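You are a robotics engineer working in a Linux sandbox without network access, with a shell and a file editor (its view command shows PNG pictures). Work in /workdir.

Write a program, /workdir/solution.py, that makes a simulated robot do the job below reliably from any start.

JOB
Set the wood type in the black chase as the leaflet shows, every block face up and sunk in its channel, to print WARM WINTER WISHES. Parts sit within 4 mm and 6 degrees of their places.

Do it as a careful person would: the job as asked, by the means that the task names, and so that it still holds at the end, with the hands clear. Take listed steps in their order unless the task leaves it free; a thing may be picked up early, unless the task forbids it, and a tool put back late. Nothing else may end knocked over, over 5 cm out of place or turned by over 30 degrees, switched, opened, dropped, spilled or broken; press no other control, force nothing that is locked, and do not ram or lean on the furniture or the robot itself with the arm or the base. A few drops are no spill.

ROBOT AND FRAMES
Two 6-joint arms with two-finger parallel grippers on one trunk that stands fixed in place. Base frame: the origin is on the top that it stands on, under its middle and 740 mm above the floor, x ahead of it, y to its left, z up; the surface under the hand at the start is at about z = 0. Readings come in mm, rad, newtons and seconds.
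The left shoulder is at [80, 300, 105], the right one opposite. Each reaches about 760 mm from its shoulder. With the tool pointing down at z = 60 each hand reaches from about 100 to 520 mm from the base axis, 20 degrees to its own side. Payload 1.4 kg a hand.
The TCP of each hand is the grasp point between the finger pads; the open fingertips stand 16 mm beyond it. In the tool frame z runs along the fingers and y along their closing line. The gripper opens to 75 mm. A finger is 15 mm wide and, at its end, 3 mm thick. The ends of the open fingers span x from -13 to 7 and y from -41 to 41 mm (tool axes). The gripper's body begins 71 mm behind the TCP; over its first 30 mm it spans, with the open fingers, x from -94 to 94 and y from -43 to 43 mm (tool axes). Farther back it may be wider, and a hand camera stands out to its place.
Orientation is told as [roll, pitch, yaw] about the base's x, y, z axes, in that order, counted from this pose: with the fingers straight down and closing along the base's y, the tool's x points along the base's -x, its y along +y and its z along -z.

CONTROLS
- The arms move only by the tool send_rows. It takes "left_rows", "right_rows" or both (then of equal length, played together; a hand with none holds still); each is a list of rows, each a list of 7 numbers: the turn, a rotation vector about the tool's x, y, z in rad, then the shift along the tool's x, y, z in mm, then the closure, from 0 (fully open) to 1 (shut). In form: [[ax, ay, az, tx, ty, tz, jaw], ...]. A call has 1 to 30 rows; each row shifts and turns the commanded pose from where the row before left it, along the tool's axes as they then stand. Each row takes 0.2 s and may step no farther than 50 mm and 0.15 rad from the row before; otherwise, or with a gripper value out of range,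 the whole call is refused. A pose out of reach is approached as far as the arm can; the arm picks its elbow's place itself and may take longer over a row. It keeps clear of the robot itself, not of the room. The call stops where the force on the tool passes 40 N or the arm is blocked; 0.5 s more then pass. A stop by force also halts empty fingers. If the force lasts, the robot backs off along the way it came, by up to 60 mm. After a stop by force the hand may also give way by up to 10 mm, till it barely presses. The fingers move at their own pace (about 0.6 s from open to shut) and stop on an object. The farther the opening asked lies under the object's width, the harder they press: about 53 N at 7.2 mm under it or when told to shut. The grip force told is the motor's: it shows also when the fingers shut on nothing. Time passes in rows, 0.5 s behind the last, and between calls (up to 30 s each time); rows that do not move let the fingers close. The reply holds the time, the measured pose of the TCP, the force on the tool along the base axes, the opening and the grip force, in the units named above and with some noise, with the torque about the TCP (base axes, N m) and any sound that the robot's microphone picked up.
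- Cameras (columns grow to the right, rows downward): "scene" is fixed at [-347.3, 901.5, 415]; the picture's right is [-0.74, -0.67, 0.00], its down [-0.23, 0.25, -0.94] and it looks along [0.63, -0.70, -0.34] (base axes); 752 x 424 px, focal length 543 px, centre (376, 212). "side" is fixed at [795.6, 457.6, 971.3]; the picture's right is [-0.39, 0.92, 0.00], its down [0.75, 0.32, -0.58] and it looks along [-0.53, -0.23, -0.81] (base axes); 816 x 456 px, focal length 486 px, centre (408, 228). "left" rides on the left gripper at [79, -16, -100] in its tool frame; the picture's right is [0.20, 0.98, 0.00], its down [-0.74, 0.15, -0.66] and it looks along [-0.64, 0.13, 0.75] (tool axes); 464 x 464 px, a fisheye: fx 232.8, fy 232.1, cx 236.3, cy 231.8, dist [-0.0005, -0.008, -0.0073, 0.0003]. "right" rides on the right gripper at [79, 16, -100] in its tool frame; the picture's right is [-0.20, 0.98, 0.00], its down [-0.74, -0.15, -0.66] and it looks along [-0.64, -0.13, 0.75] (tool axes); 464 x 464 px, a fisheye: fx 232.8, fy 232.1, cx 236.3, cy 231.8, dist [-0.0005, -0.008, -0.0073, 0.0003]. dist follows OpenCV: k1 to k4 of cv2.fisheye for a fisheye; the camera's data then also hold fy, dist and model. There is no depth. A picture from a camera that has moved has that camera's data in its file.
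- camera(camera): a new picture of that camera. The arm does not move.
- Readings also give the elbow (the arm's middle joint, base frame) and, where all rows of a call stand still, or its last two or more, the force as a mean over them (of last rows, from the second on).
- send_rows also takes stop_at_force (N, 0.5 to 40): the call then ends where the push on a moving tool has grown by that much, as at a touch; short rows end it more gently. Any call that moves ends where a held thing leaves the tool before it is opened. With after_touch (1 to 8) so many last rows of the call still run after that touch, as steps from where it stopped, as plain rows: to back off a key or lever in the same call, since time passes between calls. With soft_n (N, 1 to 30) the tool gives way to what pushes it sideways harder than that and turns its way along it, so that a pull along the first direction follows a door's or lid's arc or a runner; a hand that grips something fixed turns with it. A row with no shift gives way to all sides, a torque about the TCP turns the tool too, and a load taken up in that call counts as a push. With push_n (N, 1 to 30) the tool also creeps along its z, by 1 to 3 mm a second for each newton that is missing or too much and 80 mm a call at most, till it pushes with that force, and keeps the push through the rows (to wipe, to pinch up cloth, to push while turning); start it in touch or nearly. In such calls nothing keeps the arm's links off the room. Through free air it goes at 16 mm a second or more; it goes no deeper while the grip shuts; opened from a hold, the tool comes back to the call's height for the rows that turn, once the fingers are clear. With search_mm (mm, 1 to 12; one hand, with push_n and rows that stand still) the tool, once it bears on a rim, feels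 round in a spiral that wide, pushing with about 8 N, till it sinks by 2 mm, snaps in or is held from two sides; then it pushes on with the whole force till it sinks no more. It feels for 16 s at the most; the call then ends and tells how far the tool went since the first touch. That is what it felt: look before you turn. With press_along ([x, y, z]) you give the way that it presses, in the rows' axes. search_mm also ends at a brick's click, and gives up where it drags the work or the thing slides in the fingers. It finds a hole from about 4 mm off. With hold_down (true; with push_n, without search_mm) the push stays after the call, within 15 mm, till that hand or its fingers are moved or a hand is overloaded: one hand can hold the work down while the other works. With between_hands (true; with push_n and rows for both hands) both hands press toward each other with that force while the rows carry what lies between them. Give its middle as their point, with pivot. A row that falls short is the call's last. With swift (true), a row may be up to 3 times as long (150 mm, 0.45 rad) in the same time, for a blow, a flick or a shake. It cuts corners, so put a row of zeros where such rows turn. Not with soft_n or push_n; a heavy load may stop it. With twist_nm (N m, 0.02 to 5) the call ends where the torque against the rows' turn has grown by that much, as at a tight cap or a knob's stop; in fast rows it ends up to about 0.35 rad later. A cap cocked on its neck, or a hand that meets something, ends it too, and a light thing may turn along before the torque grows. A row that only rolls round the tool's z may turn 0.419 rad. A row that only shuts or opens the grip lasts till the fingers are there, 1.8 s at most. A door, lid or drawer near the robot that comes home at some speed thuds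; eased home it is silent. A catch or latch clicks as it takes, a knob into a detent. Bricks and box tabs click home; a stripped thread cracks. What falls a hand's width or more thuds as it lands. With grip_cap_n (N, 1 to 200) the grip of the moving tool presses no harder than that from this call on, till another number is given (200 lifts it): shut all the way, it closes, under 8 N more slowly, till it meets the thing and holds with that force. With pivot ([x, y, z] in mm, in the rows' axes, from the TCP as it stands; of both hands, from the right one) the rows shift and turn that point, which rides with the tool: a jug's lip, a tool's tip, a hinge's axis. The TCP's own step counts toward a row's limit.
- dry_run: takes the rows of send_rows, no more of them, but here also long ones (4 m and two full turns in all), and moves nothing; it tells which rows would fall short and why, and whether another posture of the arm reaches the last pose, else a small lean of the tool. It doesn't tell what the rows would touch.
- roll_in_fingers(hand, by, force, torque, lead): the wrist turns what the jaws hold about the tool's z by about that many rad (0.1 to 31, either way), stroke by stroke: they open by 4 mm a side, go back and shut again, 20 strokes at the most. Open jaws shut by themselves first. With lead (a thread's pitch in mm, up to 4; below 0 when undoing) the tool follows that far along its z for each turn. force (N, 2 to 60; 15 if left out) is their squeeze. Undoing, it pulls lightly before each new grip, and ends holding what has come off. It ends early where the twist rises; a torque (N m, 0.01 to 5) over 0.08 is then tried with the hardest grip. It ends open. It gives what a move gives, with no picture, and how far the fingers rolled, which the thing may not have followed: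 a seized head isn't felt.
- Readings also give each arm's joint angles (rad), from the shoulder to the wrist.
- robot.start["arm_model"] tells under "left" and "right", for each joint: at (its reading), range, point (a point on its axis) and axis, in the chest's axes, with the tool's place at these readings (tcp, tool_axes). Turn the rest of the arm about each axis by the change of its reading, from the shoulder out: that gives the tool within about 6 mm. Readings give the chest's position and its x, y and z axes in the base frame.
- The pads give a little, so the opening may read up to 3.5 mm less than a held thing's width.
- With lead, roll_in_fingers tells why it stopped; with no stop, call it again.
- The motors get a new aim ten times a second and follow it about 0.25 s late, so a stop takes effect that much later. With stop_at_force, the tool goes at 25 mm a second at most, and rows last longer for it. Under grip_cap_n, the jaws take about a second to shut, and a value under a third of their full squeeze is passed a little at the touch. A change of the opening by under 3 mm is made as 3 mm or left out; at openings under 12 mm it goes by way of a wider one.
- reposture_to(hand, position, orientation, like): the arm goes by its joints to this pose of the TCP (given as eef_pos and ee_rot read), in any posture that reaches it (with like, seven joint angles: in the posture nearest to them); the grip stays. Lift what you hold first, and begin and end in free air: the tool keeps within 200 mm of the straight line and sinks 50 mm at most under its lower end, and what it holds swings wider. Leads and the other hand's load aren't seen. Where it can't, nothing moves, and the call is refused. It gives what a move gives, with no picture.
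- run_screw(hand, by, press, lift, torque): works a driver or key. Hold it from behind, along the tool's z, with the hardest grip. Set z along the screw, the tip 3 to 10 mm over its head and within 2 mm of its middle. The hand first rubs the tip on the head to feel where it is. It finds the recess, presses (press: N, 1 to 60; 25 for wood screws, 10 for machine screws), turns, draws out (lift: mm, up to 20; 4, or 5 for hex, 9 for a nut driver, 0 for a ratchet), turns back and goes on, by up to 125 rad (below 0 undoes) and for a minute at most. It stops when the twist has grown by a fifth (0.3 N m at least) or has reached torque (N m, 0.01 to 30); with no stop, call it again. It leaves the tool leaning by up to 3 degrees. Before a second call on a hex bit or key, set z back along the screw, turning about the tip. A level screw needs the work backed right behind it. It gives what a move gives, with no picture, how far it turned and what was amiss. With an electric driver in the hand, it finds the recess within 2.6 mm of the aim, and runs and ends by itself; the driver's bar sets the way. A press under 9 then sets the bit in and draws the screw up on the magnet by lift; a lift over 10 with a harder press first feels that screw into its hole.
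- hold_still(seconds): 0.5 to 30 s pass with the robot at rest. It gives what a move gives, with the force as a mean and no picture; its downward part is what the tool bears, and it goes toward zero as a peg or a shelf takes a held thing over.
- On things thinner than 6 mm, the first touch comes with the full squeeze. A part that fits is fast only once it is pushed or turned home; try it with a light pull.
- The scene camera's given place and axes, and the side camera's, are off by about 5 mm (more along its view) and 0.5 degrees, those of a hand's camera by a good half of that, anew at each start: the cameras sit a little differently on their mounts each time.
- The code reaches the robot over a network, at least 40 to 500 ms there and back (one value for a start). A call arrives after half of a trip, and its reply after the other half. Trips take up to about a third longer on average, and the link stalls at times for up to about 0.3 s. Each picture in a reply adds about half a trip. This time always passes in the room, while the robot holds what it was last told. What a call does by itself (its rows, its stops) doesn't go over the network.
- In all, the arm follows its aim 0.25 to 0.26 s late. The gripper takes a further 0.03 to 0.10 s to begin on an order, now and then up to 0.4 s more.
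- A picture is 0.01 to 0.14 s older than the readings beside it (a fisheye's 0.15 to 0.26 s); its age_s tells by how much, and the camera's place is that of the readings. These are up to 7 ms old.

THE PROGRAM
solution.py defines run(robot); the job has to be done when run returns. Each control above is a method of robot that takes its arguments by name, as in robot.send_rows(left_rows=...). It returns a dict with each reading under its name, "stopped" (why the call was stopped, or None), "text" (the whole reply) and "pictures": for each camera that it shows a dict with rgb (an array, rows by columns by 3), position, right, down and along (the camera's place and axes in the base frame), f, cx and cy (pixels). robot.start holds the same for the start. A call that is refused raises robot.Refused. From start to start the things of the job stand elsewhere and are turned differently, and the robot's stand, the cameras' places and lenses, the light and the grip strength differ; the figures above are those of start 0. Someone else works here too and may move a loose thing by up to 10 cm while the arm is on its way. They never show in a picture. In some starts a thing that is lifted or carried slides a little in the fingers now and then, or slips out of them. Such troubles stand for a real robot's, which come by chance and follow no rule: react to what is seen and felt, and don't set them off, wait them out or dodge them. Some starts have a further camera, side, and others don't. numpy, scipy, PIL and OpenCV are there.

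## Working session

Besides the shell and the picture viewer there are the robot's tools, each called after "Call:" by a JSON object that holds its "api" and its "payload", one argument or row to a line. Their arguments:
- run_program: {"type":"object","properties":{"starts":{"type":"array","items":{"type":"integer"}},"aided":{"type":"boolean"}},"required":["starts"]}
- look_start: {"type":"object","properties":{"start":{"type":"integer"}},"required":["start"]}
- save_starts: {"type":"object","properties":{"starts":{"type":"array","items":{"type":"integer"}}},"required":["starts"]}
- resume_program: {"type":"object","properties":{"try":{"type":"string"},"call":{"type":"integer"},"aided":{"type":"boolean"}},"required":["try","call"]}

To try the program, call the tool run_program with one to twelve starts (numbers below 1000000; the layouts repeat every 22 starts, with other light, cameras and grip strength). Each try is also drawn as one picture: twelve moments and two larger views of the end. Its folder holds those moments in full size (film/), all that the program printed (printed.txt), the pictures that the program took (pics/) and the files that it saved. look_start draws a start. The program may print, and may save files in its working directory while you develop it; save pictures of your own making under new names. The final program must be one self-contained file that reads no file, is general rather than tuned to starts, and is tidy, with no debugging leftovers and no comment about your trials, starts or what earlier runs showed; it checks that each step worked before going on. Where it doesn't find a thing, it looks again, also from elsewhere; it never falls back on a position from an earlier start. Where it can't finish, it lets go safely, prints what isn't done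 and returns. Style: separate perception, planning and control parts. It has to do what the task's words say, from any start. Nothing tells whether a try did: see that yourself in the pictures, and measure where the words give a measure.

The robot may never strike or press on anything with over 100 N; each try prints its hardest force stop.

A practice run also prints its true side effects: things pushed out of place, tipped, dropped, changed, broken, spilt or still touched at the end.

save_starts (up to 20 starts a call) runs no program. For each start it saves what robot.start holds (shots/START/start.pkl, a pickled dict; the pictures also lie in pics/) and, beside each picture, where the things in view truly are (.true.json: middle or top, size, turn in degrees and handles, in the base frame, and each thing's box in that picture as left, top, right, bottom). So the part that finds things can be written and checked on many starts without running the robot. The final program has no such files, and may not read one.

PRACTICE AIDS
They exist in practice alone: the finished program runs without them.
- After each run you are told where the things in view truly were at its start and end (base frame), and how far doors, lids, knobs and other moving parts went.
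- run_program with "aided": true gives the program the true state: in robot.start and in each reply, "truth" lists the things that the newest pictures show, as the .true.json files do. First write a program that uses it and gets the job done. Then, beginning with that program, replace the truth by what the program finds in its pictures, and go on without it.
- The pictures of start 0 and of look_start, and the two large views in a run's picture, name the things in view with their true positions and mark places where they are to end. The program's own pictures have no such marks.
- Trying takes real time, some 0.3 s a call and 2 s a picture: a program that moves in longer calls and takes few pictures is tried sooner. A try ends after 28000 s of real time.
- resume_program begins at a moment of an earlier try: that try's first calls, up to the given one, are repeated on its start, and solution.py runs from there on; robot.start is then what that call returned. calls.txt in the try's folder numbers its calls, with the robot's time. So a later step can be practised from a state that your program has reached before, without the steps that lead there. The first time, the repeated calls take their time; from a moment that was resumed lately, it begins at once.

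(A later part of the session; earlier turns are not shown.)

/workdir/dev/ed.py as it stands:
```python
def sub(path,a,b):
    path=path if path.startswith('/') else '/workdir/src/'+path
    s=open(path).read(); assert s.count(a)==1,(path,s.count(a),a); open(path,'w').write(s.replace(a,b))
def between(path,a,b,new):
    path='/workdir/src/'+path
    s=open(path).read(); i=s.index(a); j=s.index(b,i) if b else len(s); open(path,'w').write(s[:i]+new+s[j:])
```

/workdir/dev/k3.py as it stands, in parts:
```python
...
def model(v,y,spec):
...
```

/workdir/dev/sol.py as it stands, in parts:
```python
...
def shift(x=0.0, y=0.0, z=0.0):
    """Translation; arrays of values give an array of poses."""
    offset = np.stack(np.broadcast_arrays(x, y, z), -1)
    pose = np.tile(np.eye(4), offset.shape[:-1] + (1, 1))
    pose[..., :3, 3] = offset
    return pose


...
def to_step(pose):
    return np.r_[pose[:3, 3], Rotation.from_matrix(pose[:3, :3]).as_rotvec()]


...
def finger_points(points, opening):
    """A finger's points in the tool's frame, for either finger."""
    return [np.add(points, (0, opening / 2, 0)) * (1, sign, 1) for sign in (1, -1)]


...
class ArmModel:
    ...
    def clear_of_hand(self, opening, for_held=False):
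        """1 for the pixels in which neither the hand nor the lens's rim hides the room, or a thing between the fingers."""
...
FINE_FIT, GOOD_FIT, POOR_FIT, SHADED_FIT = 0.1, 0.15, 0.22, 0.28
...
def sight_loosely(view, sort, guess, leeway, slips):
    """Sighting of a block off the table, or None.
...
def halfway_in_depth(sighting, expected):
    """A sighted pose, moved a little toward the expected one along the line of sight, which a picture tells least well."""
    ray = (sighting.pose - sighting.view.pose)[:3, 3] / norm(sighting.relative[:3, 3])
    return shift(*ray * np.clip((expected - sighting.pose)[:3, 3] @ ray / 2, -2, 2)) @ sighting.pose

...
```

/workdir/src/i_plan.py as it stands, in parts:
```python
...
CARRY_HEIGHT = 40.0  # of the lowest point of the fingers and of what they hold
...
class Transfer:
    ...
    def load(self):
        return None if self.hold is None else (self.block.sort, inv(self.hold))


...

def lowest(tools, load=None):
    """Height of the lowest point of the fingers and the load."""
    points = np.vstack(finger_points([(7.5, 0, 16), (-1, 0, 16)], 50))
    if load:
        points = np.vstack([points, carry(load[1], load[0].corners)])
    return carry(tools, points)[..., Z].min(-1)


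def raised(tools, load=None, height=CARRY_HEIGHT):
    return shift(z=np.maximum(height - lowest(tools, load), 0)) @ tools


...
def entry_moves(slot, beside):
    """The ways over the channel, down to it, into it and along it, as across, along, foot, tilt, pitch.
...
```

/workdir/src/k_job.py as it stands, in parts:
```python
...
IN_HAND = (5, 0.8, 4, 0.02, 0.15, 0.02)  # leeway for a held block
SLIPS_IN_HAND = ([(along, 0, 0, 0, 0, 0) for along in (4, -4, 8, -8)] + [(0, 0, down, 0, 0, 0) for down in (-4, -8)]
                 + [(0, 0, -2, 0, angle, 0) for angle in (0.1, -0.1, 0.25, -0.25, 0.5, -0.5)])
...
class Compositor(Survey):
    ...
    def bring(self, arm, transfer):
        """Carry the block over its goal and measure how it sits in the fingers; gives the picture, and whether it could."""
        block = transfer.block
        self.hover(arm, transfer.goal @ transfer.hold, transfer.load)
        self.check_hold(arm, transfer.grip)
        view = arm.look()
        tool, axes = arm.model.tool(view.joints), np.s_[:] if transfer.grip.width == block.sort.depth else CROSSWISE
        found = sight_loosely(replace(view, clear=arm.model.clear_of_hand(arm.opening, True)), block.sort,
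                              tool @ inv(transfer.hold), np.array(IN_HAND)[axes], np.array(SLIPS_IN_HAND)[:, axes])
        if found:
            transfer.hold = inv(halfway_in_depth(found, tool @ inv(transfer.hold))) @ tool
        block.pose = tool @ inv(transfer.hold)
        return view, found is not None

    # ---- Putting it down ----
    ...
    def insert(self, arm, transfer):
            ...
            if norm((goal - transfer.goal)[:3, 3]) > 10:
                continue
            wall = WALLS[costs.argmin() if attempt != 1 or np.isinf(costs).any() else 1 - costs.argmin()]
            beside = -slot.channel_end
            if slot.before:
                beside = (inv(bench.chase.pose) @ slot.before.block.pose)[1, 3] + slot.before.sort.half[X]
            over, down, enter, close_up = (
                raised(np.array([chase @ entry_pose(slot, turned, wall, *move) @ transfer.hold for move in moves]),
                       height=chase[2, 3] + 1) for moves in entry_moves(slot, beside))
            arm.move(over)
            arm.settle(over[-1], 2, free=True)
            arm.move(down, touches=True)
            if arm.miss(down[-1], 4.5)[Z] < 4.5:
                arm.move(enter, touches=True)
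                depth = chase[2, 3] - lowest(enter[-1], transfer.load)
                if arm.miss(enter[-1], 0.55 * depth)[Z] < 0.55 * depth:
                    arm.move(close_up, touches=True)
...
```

```bash
cd /workdir; cat src/h_bench.py; cat dev/x1.py; cat dev/trace.py
```

```text
# ---- What is known of the bench ----

IN_CHASE = (4, 2, 4, 0.08, 0.08, 0.08)  # leeway for a block that has been set
SLIPS_IN_CHASE = ([(along, 0, 0, 0, 0, 0) for along in (4, -4, 8, -8)]
                  + [(0, way * 2, 6, way * 0.3, 0, 0) for way in (1, -1)] + [(0, 0, 6, 0, way * 0.3, 0) for way in (1, -1)]
                  + [(0, 0, 6, 0, way * 0.06, 0) for way in (1, -1)] + [(0, 0, CHANNEL_DEPTH, 0, 0, 0)])


@dataclass(eq=False)
class Thing:
    """The chase or a block, with the sightings of it since it last moved."""
    pose: np.ndarray
    sort: Sort = None
    sure: bool = True  # of its sort
    sightings: list = field(default_factory=list)
    misses: int = 0  # pictures in a row that should have shown it and did not
    fallen: bool = False  # it may lie any way up, and is only roughly measured

    @property
    def box(self):
        return self.pose, self.sort.half


class Slot:
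    """The place of one block in the form. A line is set from its -y end, each block against the one before."""

    def __init__(self, channel, index, before):
        self.x, self.channel_end, line = channel
        widths = [SORTS[name].width for name in line]
        self.sort, self.before, self.closes_line = SORTS[line[index]], before, index == len(line) - 1
        self.packed = sum(widths[:index]) + widths[index] / 2 - self.channel_end
        self.slack = 2 * self.channel_end - sum(widths)
        self.spread = self.packed + self.slack * (index + 1) / (len(line) + 1)
        self.name = f"{line[index]} of {line}" if len(line) > 1 else f"{'far' if self.x > 0 else 'near'} border"
        self.block = None

    def pose(self, y=None):
        """In the chase's frame, of the block sunk in its channel."""
        return shift(self.x, self.spread if y is None else y, TYPE_HEIGHT / 2 - CHANNEL_DEPTH) @ turn(Z, -np.pi / 2)

    def holds(self, pose, leniency=1.0):
        """Whether a block at this pose in the chase's frame is sunk here, face up and the right way round."""
        offset = inv(self.pose()) @ pose
        misses = np.abs(np.r_[offset[:3, 3], offset[2, :2]])
        right_way = offset[0, X] > 0 or self.sort.name in EITHER_WAY_UP + NEARLY_EITHER_WAY_UP
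        allowed = np.array([10, 2.8, 3.3, min(0.2, 3 / self.sort.half[X]), 0.14]) * leniency
        return right_way and offset[2, Z] > 0 and (misses < allowed).all()


def slots_of(step):
    slots = []
    for channel in step:
        for index in range(len(channel[2])):
            slots.append(Slot(channel, index, slots[-1] if index else None))
    return slots


FOOT_BOXES = [box_between(np.eye(4), *spans) for spans in FEET]


def leaflet_boxes(pose, doubt):
    half_width = LEAFLET_HALF_WIDTH + doubt
    return [box_between(pose @ turn(Y, LEAFLET_LEAN), (-2 - doubt / 3, 6), (-half_width, half_width), (0, LEAFLET_LENGTH)),
            box_between(pose, (95, LEAFLET_FOOTING), (60 - half_width, half_width - 60), (0, 170))]


STEEP = 0.95  # the greatest slant from which a block is told for sure


def well_seen(cameras, lens, clear, points, slant=STEEP, boxes=()):
    """Per camera pose, whether it shows the surroundings of each point from steeply enough above."""
    inner = cv2.erode(clear, np.ones((31, 31)), borderValue=0)
    seen = np.zeros(cameras.shape[:-2] + (len(points),), bool)
    for camera, row in zip(cameras.reshape(-1, 4, 4), seen.reshape(-1, len(points))):
        rays = points - camera[:3, 3]
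        row[:] = np.hypot(rays[:, X], rays[:, Y]) < -slant * rays[:, Z]
        if row.any():
            row[row] = sample(inner, lens.project(rays[row] @ camera[:3, :3])) > 0.99
        if row.any():
            row[row] = in_sight(camera, points[row], boxes)
    return seen


class Bench:
    """The chase, the furniture and the blocks, and which parts of the top still need a look."""

    CELL = 20.0

    def __init__(self, sighting):
        self.chase = Thing(levelled(sighting.pose, CHASE_TOP), sightings=[sighting])
        self.leaflet = None
        self.blocks = []
        self.slots = [slot for step in STEPS for slot in slots_of(step)]
        self.furnish()
        steps = [np.arange(low, high, self.CELL) for low, high in WORKPLACE]
        cells = carry(self.chase.pose, np.stack(np.meshgrid(*steps, 0), -1).reshape(-1, 3))
        self.cells = cells[cells[:, X] > 0] * (1, 1, 0) + (0, 0, STENCILS.HEIGHT)
        self.doubt = np.ones(len(self.cells))
        self.bare = np.zeros(len(self.cells), bool)
        self.clues = np.zeros(len(self.cells))  # how likely a fallen block lies there
        self.searched = False  # since a block was last lost

    def furnish(self):
        floor = levelled(self.chase.pose, 0)
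        own = (floor @ shift(CHASE_OUTSIDE[X] + 35), 50) if self.leaflet is None else (self.leaflet, 3)
        self.furniture = (leaflet_boxes(*own) + leaflet_boxes(floor @ shift(*NEXT_LEAFLET) @ turn(Z, np.pi), 12)
                          + [box_between(floor, x, y, (0, height)) for x, y, height in NEXT_THINGS]
                          + FOOT_BOXES)

    @property
    def chase_box(self):
        return self.chase.pose @ shift(z=-CHASE_TOP / 2), np.r_[CHASE_OUTSIDE, CHASE_TOP / 2]

    @property
    def loose(self):
        fast = [slot.block for slot in self.slots]
        return [block for block in self.blocks if block not in fast]

    @property
    def strays(self):
        """The blocks that have fallen, or lie on the chase and are not set."""
        return [block for block in self.loose if block.fallen or self.over_chase(block.pose[:3, 3], 8)]

    def stock(self):
        """Per sort, how many more blocks have been found than the form needs."""
        stock = Counter(block.sort for block in self.blocks if block.sure)
        stock.subtract(slot.sort for slot in self.slots)
        return stock

    def missing(self):
        return -self.stock()

    def over_chase(self, points, margin=0.0):
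        return box_distance(points, self.chase.pose, np.r_[CHASE_OUTSIDE, 1e3]) < margin

    def measure_chase(self, view, held=None):
        """The chase's pose as this picture shows it, or else as it was; what lies in it is moved along."""
        found = sight_chase(view, self.chase.pose, self.blocks) or search_chase(view)
        if found is None:
            return self.chase.pose
        pose = levelled(found.pose, CHASE_TOP)
        for block in self.blocks:
            if block is not held and self.over_chase(block.pose[:3, 3]):
                block.pose = pose @ inv(self.chase.pose) @ block.pose
        self.chase.pose = pose
        return found.pose

    def measure_in_chase(self, view, block, chase):
        """Bring a block on the chase up to date; chase is its pose in this picture. False if the block is not seen."""
        found = sight_loosely(view, block.sort, chase @ inv(self.chase.pose) @ block.pose, IN_CHASE, SLIPS_IN_CHASE)
        if found:
            block.pose = self.chase.pose @ inv(chase) @ found.pose
        return found is not None

    def seat(self, slot, y=None):
        """A slot's block can only lie sunk and straight, behind those before it; by default about where it was seen."""
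        place = inv(self.chase.pose) @ slot.block.pose
        y = np.clip(place[1, 3] if y is None else y, slot.packed, slot.channel_end - slot.sort.half[X])
        slot.block.pose = self.chase.pose @ slot.pose(y) @ turn(Z, np.pi * (place[1, X] > 0))

    def find_fallen(self, views, place):
        """A missing block that these pictures show about a place, however it lies, or None."""
        surplus, loose = +self.stock(), self.loose
        solids = ([(TABLE, *box_between(levelled(self.chase.pose, 0), *WORKPLACE, (-50, 0)))]
                  + chase_solids(self.chase.pose) + [(ANYTHING, *box) for box in self.furniture]
                  + [(block.sort, *block.box) for block in self.blocks
                     if block.sure and not (block.sort in surplus and block in loose)])
        evidence = []
        for view in views:
            chase = sight_chase(view, self.chase.pose, self.blocks)
            evidence.append(Evidence(replace(view, pose=self.chase.pose @ inv(chase.relative)) if chase else view, solids))
        steps = np.arange(-110, 111, 4)
        points = np.stack(np.meshgrid(place[X] + steps, place[Y] + steps, (10, 18, 26, 38)), -1).reshape(-1, 3)
        fits = [(*fit_stray(evidence, sort, seed, solids), sort)
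                for seed in stray_seeds(evidence, points[self.in_workplace(points)]) for sort in self.missing()]
        support, pose, sort = max(fits, key=lambda fit: fit[0], default=(0, None, None))
        return Thing(pose, sort, fallen=True) if support > 0.24 else None

    def in_workplace(self, points):
        return (box_distance(points, *box_between(self.chase.pose, *WORKPLACE, (-50, 50))) < 0) & (points[..., X] > 0)

    def near(self, place, radius):
        return norm((self.cells - place)[:, :2], axis=1) < radius

    def lose(self, block):
        """The block is not where it was: forget it, and look round there."""
        self.blocks.remove(block)
        near = self.near(block.pose[:3, 3], 130 + block.sort.half[X])
        self.doubt[near], self.bare[near], self.searched = 1, False, False
        self.clues[self.near(block.pose[:3, 3], 0.75 * self.CELL)] = 2

    def suspect_chase(self):
        self.clues[self.over_chase(self.cells, -30)] = 0.2

    def forget_table(self):
        self.blocks = [block for block in self.blocks if block.fallen or self.over_chase(block.pose[:3, 3], 8)]
        self.doubt[:], self.bare[:] = 1, False

    def study(self, view, measured=None):
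        """Bring the blocks on the table up to date with a picture; one may have been measured in it already."""
        screens = self.furniture + ([(measured.pose, measured.sort.half + 3)] if measured else [])
        plan = Overhead(view, STENCILS.HEIGHT, 2, 1.2 * (view.pose[2, 3] - STENCILS.HEIGHT), screens)
        for block in self.loose:
            if block is not measured and block not in self.strays:
                self.review(block, plan, screens)
        wanted = self.in_workplace(plan.points) & ~self.over_chase(plan.points, 12)
        for pose, half in self.furniture + [block.box for block in self.blocks if block.sure]:
            wanted &= self.beside(view, plan.points, pose, half)
        for guesses in border_guesses(plan, wanted):
            self.add(plan, *identify(view, guesses))
        for block in self.blocks:
            if block.sort.is_border:
                wanted &= self.beside(view, plan.points, *block.box)
        for guesses in STENCILS.guesses(plan, wanted):
            self.add(plan, *identify(view, guesses))
        self.tick_off(plan, wanted)

    @staticmethod
    def beside(view, points, pose, half):
        """Whether the camera's rays through these points miss a box and its surroundings."""
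        eye = view.pose[:3, 3]
        return in_sight(view.pose, eye + (points - eye) * (eye[Z] / (eye[Z] - points[..., Z:])), [(pose, half + 5)])

    def review(self, block, plan, screens):
        """Measure a known block anew if the picture shows it well, and forget it if it is gone."""
        view, outline = plan.view, carry(block.pose, block.sort.corners[4:] * (0.6, 1, 1))
        ray = block.pose[:3, 3] - view.pose[:3, 3]
        if norm(ray[:2]) > -ray[Z] or not (view.shows(outline) & in_sight(view.pose, outline, screens)).all():
            return
        found, supplanted = verify_block(view, block.sort, block.pose) if block.sure else (None, True)
        if found and found.misfit < GOOD_FIT + 0.03:
            if norm((found.pose - block.pose)[:2, 3]) > 30:
                block.sightings = []
            block.pose, block.misses = levelled(found.pose, TYPE_HEIGHT / 2), 0
            block.sightings.append(found)
        elif supplanted:
            self.blocks.remove(block)
        else:
            block.misses += 1
            if block.misses > np.clip(len(block.sightings), 1, 2) or sample(np.float32(plan.bare), plan.cells(outline)).sum() > 1.5:
                self.lose(block)

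    def add(self, plan, sighting, sure):
        if sighting and plan.on_table(sighting.pose, sighting.sort.half):
            block = Thing(levelled(sighting.pose, TYPE_HEIGHT / 2), sighting.sort, sure, [sighting])
            if not any(other.sure for other in self.overlapping(block)):
                self.admit(block)

    def overlapping(self, block):
        points = carry(block.pose, spaced(block.sort.half * [(-0.8, 0, 0), (0.8, 0, 0)], 8))
        return [other for other in self.loose if box_distance(points, *other.box).min() < (0 if block.fallen else 4)]

    def admit(self, block):
        """Take a block into the list, in the stead of those that were thought to lie in its place."""
        self.blocks = [other for other in self.blocks if other not in self.overlapping(block)] + [block]

    def tick_off(self, plan, wanted):
        """Note where the table is bare, where it needs another look, and where wood lies that is no known block."""
        view, cells = plan.view, plan.cells(self.cells)
        bare = sample(cv2.erode(np.float32(plan.bare), np.ones((9, 9))), cells) > 0.99
        self.doubt[well_seen(view.pose, view.lens, view.clear, self.cells)] *= 0.3
        self.bare = bare | (self.bare & (sample(blur(np.float32(plan.woody), 3), cells) < 0.05))
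        self.doubt[bare | self.over_chase(self.cells, 10)] = 0
        wood = sample(blur(np.float32(plan.woody & wanted), 4), cells)
        self.clues = np.where(wood > 0.3, np.maximum(self.clues, wood), self.clues * ~(bare & (self.clues <= 1)))
        for block in self.blocks:
            gap = box_distance(self.cells, *block.box)
            self.doubt[gap < 22] = 0 if block.sure else 1.5
            self.clues[(gap < 22) & (self.clues <= 1)] *= not block.sure
Compositor.TRIES=20


# ---------------- practice-only tracing ----------------
import pickle as _pk, time as _tm, functools as _ft, traceback as _tb
np.set_printoptions(linewidth=220, suppress=True, precision=2)
_F = open("log.txt", "w"); _D = []; _S = dict(calls=0, t=0.0, pics=0, truth=None)
def _out(*a): print("%4d %6.1f" % (_S["calls"], _S["t"]), *a, file=_F, flush=True)
def _p(T): return None if T is None else "(%.1f %.1f %.1f | %.1f %.1f %.1f)" % (*T[:3, 3], *np.degrees(Rotation.from_matrix(T[:3, :3]).as_euler("xyz")))
def _wrap(owner, name, after=None, before=None):
    f = owner[name] if isinstance(owner, dict) else getattr(owner, name)
    static = not isinstance(owner, dict) and isinstance(owner.__dict__.get(name), staticmethod)
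    @_ft.wraps(f)
    def g(*a, **k):
        if before: before(*a, **k)
        r = f(*a, **k)
        if after: after(r, *a, **k)
        return r
    if isinstance(owner, dict): owner[name] = g
    else: setattr(owner, name, staticmethod(g) if static else g)
class _Robot:
    def __init__(s, r): s.r = r; s.start = r.start; s.Refused = r.Refused
    def __getattr__(s, n):
        def call(**k):
            rd = getattr(s.r, n)(**k); _S["calls"] += 1; _S["t"] = rd.get("time_s", _S["t"])
            if n == "camera": _S["pics"] += 1
            if n == "dry_run":
                _S["calls"] -= _DRY
                if "every row" not in rd["text"]: _out("DRY", rd["text"][:220])
                return rd
            _S["last"] = rd
            if rd.get("stopped") or "out of reach" in rd["text"]: _out("STOP", rd.get("stopped"), rd["text"][:300].replace("\n", " "))
            else:
                odd = [l for l in rd["text"].split("\n") if l.strip() and not re.match(r"(left|right|time|chest|truth|picture)[ _a-z]*:|.*(taken|joints allow)", l)]
                key = re.sub(r"[-\d.]+", "", " ".join(odd))[:60]
                _S.setdefault("odd", Counter())[key] += 1
                if odd and _S["odd"][key] <= 6: _out("TEXT", " | ".join(odd)[:250])
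            return rd
        return call
_G = globals(); _DRY = 0
def _look(v, arm):
    v.call = _S["calls"]
    _D.append(("view", _S["calls"], arm.side, _S["last"]["pictures"][arm.side], arm.opening, arm.model.errors.copy(), _S["last"].get("truth")))
_wrap(Arm, "look", _look)
def _follow(r, arm, path, rest=1, touches=False):
    e = arm.tool[:3, 3] - arm.model.tool(path[-1])[:3, 3]
    _D.append(("move", _S["calls"], arm.side, path[-1].copy(), arm.joints.copy(), arm.command.copy(), arm.pulling.copy(), touches))
    _out("   mv", arm.side[0], len(path), arm.tool[:3, 3].round(), "err", e.round(1), ((arm.joints - path[-1]) * 1e3).round().astype(int), "F", _S["last"][arm.side + "_force"], "w", arm.opening, "T" if touches else "")
_wrap(Arm, "follow", _follow)
_wrap(Arm, "set_opening", lambda r, arm, o: _out("   open", o, arm.opening))
_wrap(_G, "search_chase", lambda r, v: _out("search_chase", r and (round(r.misfit, 2), round(r.share, 2), _p(r.pose))))
_wrap(_G, "sight_fingers", lambda r, v, m: _out("fingers", r and (round(r.misfit, 2), to_step(inv(m) @ inv(r.relative)))))
_wrap(_G, "search_leaflet", lambda r, v, c, *a: _out("leaflet", r is not None and _p(inv(c) @ r)))
_wrap(Survey, "calibrate", lambda r, s: _out("calib", _p(s.bench.chase.pose), [(m.errors * np.tile([1, 1, 1, 1e3, 1e3, 1e3], 3) * np.r_[[1] * 6, [1e3] * 3, [1] * 9]).round().astype(int) for m in s.models.values()]))
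def _study(r, b, v, m=None):
    if m is None: _out("study", "".join(k.sort.name + ("" if k.sure else "?") for k in b.blocks), "missing", "".join(s.name * n for s, n in b.missing().items()), "doubt", round(b.doubt.sum()))
_wrap(Bench, "study", _study)
_wrap(_G, "verify_block", lambda r, v, s, g: r[1] and _out("MISTAKEN", s.name, _p(g)))
_wrap(Arm, "anchor", lambda r, a: _out("   anchor", a.side, ((a.joints - a.command) * 1e3).round()))
_wrap(Bench, "lose", lambda r, b, k: _out("LOSE", k.sort.name, _p(k.pose)))
def _begin(r, s):
    for k in s.bench.blocks: _out("block", k.sort.name, k.sure, _p(k.pose), len(k.sightings), np.round([x.misfit for x in k.sightings], 2))
_wrap(Survey, "begin", _begin)
def _plan(T, p, slot): _out("PLAN", slot.name, T and (T.side, "set" if T.slot else "regrip", round(T.cost, 1), _p(T.block.pose), "->", _p(T.goal), "grip", _p(T.grip.approach)))
_wrap(Planner, "next_transfer", _plan)
def _sb(r, v, sort, guess, *a, **k):
    if _S.get("quiet"): return
    _out("  sight", sort.name, r and (round(r.misfit, 3), round(r.share, 2), _p(inv(guess) @ r.pose)))
    _D.append(("block", v.call if hasattr(v, "call") else _S["calls"], sort.name, r and r.relative, r and r.misfit, a, inv(v.pose) @ guess))
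_wrap(_G, "sight_block", _sb)
_wrap(Bench, "study", lambda *a: _S.update(quiet=False), lambda *a: _S.update(quiet=True))
def _sc(r, v, g, *a, **k):
    if "reaches" in k: return
    _out("  chase", r and (round(r.misfit, 2), round(r.share, 2), _p(inv(g) @ r.pose)))
    _D.append(("chase", v.call, r and r.relative, inv(v.pose) @ g, [(b.sort.name, inv(v.pose) @ b.pose) for b in (a[0] if a else [])]))
_wrap(_G, "sight_chase", _sc)
_wrap(Compositor, "bring", lambda r, s, arm, T: _out("  held", T.block.sort.name, r[1], _p(_S["hold"] @ inv(T.hold)), "nominal", _p(T.grip.hold @ inv(T.hold))), lambda s, arm, T: _S.update(hold=T.hold))
_wrap(Compositor, "inspect", lambda r, s, slot, b: _out("SET", slot.name, _p(inv(slot.pose(slot.packed)) @ inv(s.bench.chase.pose) @ b.pose)))
_wrap(Compositor, "justify", None, lambda *a: _out("JUSTIFY"))
def _proof(r, s):
    _out("PROOF", r)
    for slot in s.bench.slots: _out("  form", slot.name, slot.block and _p(inv(slot.pose()) @ inv(s.bench.chase.pose) @ slot.block.pose))
_wrap(Compositor, "proof", _proof, lambda *a: _out("PROOFING"))
_wrap(Survey, "search_again", None, lambda *a: _out("SEARCH AGAIN"))
_wrap(Survey, "hunt", None, lambda s, p: _out("HUNT", p.round(), "missing", "".join(k.name * n for k, n in s.bench.missing().items())))
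def _ff(r, b, views, place):
    _out("FALLEN", r and (r.sort.name, _p(r.pose)), "cpu", round(_tm.process_time() - _S["c0"], 1))
    _D.append(("hunt", [v.call for v in views], place, r and (r.sort.name, r.pose), b.chase.pose, b.leaflet, [(k.sort.name, k.pose, k.sure) for k in b.blocks]))
_wrap(Bench, "find_fallen", _ff, lambda *a: _S.update(c0=_tm.process_time()))
_wrap(_G, "fit_stray", lambda r, e, sort, *a: _out("  stray", sort.name, round(r[0], 2), _p(r[1])))
_wrap(Compositor, "look_anew", None, lambda *a: _out("LOOK ANEW"))
_wrap(Compositor, "recover", None, lambda *a: _out("SETBACK", _tb.format_exc().strip().split("\n")[-1]))
_run = run
def run(robot):
    t = _tm.process_time()
    try: _run(_Robot(robot))
    except BaseException: _out(_tb.format_exc()); raise
    finally:
        _out("END cpu", round(_tm.process_time() - t), "pics", _S["pics"]); _pk.dump(_D, open("trace.pkl", "wb"))
```

```bash
cd /workdir/dev; cat > e.py <<'EOF'
from ed import *
sub('i_plan.py','''def lowest(tools, load=None):
    """Height of the lowest point of the fingers and the load."""
    points = np.vstack(finger_points([(7.5, 0, 16), (-1, 0, 16)], 50))''','''def lowest(tools, load=None, opening=50):
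    """Height of the lowest point of the fingers and the load."""
    points = np.vstack(finger_points([(7.5, 0, 16), (-1, 0, 16)], opening))''')
sub('i_plan.py','''def raised(tools, load=None, height=CARRY_HEIGHT):
    return shift(z=np.maximum(height - lowest(tools, load), 0)) @ tools''','''def raised(tools, load=None, height=CARRY_HEIGHT, opening=50):
    return shift(z=np.maximum(height - lowest(tools, load, opening), 0)) @ tools''')
sub('k_job.py','''                       height=chase[2, 3] + 1) for moves in entry_moves(slot, beside))''','''                       height=chase[2, 3] + 1, opening=arm.opening + 6) for moves in entry_moves(slot, beside))''')
sub('k_job.py','''        found = sight_loosely(replace(view, clear=arm.model.clear_of_hand(arm.opening, True)), block.sort,
                              tool @ inv(transfer.hold), np.array(IN_HAND)[axes], np.array(SLIPS_IN_HAND)[:, axes])
        if found:
            transfer.hold = inv(halfway_in_depth(found, tool @ inv(transfer.hold))) @ tool
        block.pose = tool @ inv(transfer.hold)
        return view, found is not None
''','''        expected = tool @ inv(transfer.hold)
        found = sight_loosely(replace(view, clear=arm.model.clear_of_hand(arm.opening, True)), block.sort, expected,
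                              np.array(IN_HAND)[axes], np.array(SLIPS_IN_HAND)[:, axes])
        seen = found is not None and (found.misfit < GOOD_FIT or norm(to_step(inv(expected) @ found.pose)[3:]) < 0.15)
        if seen:
            transfer.hold = inv(halfway_in_depth(found, expected)) @ tool
        block.pose = tool @ inv(transfer.hold)
        return view, seen
''')
EOF
PYTHONPATH=. python3 e.py; python3 build.py trace x1.py; cat a6.py; ls /workdir; ls /workdir/runs 2>/dev/null | tail -20; cat lg.sh
```

```text
import re,glob,pickle,numpy as np
from collections import Counter
n=0; C=Counter()
for d in sorted(glob.glob('/workdir/runs/01[78]*')+glob.glob('/workdir/runs/02[3-9]*')+glob.glob('/workdir/runs/03*')):
    try: L=open(d+'/log.txt').read().split('\n'); D=pickle.load(open(d+'/trace.pkl','rb'))
    except Exception: continue
    T={e[1]:e[6] for e in D if e[0]=='view'}
    for i,l in enumerate(L):
        m=re.match(r' *(\d+) +\S+ +held (\S) (\w+) \((.*?)\) nominal \((.*?)\)',l)
        if not m: continue
        n+=1; c=int(m[1]); v=np.array(m[4].replace('|','').split(),float); C[m[2]]+=1
        s=[x for x in L[max(0,i-8):i] if x.split()[:1]==[m[1]] and 'sight' in x]
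        tr=[t for t in (T.get(c) or []) if 'block' in t['name'] and t['centre'][2]>35]
        if m[3]=='False' or 'None' in s[0] or np.abs(v/(3,2,3,3,5,3)).max()>1:
            print(d[-11:],c,m[2],m[3],m[4],[re.findall(r'float\d*\((.*?)\)|None',x)[0] for x in s],[(t['tilt'],t['foot_top_z']) for t in tr])
print(n,C)
dev
pics
runs
shots
solution.py
src
start0
view
018_start49
018_start50
018_start53
018_start55
018_start62
019_start47
020_start47
021_start47
022_start28
023_start44
023_start48
024_start44
025_start29
025_start36
025_start44
025_start45
025_start46
025_start50
025_start52
025_start62
#!/bin/bash
# usage: lg.sh rundir [from_call] [to_call] [grep -v pattern]
awk -v a=${2:-0} -v b=${3:-99999} '($1+0>=a && $1+0<=b) || $1!~/^[0-9]+$/' $(ls -d /workdir/runs/$1* | awk "{print length, \$0}" | sort -n | head -1 | cut -d" " -f2)/log.txt | grep -v "${4:-ZZZZ}" | sed 's/np.float[0-9]*//g; s/array//g; s/  */ /g' | cut -c1-${W:-200}
```

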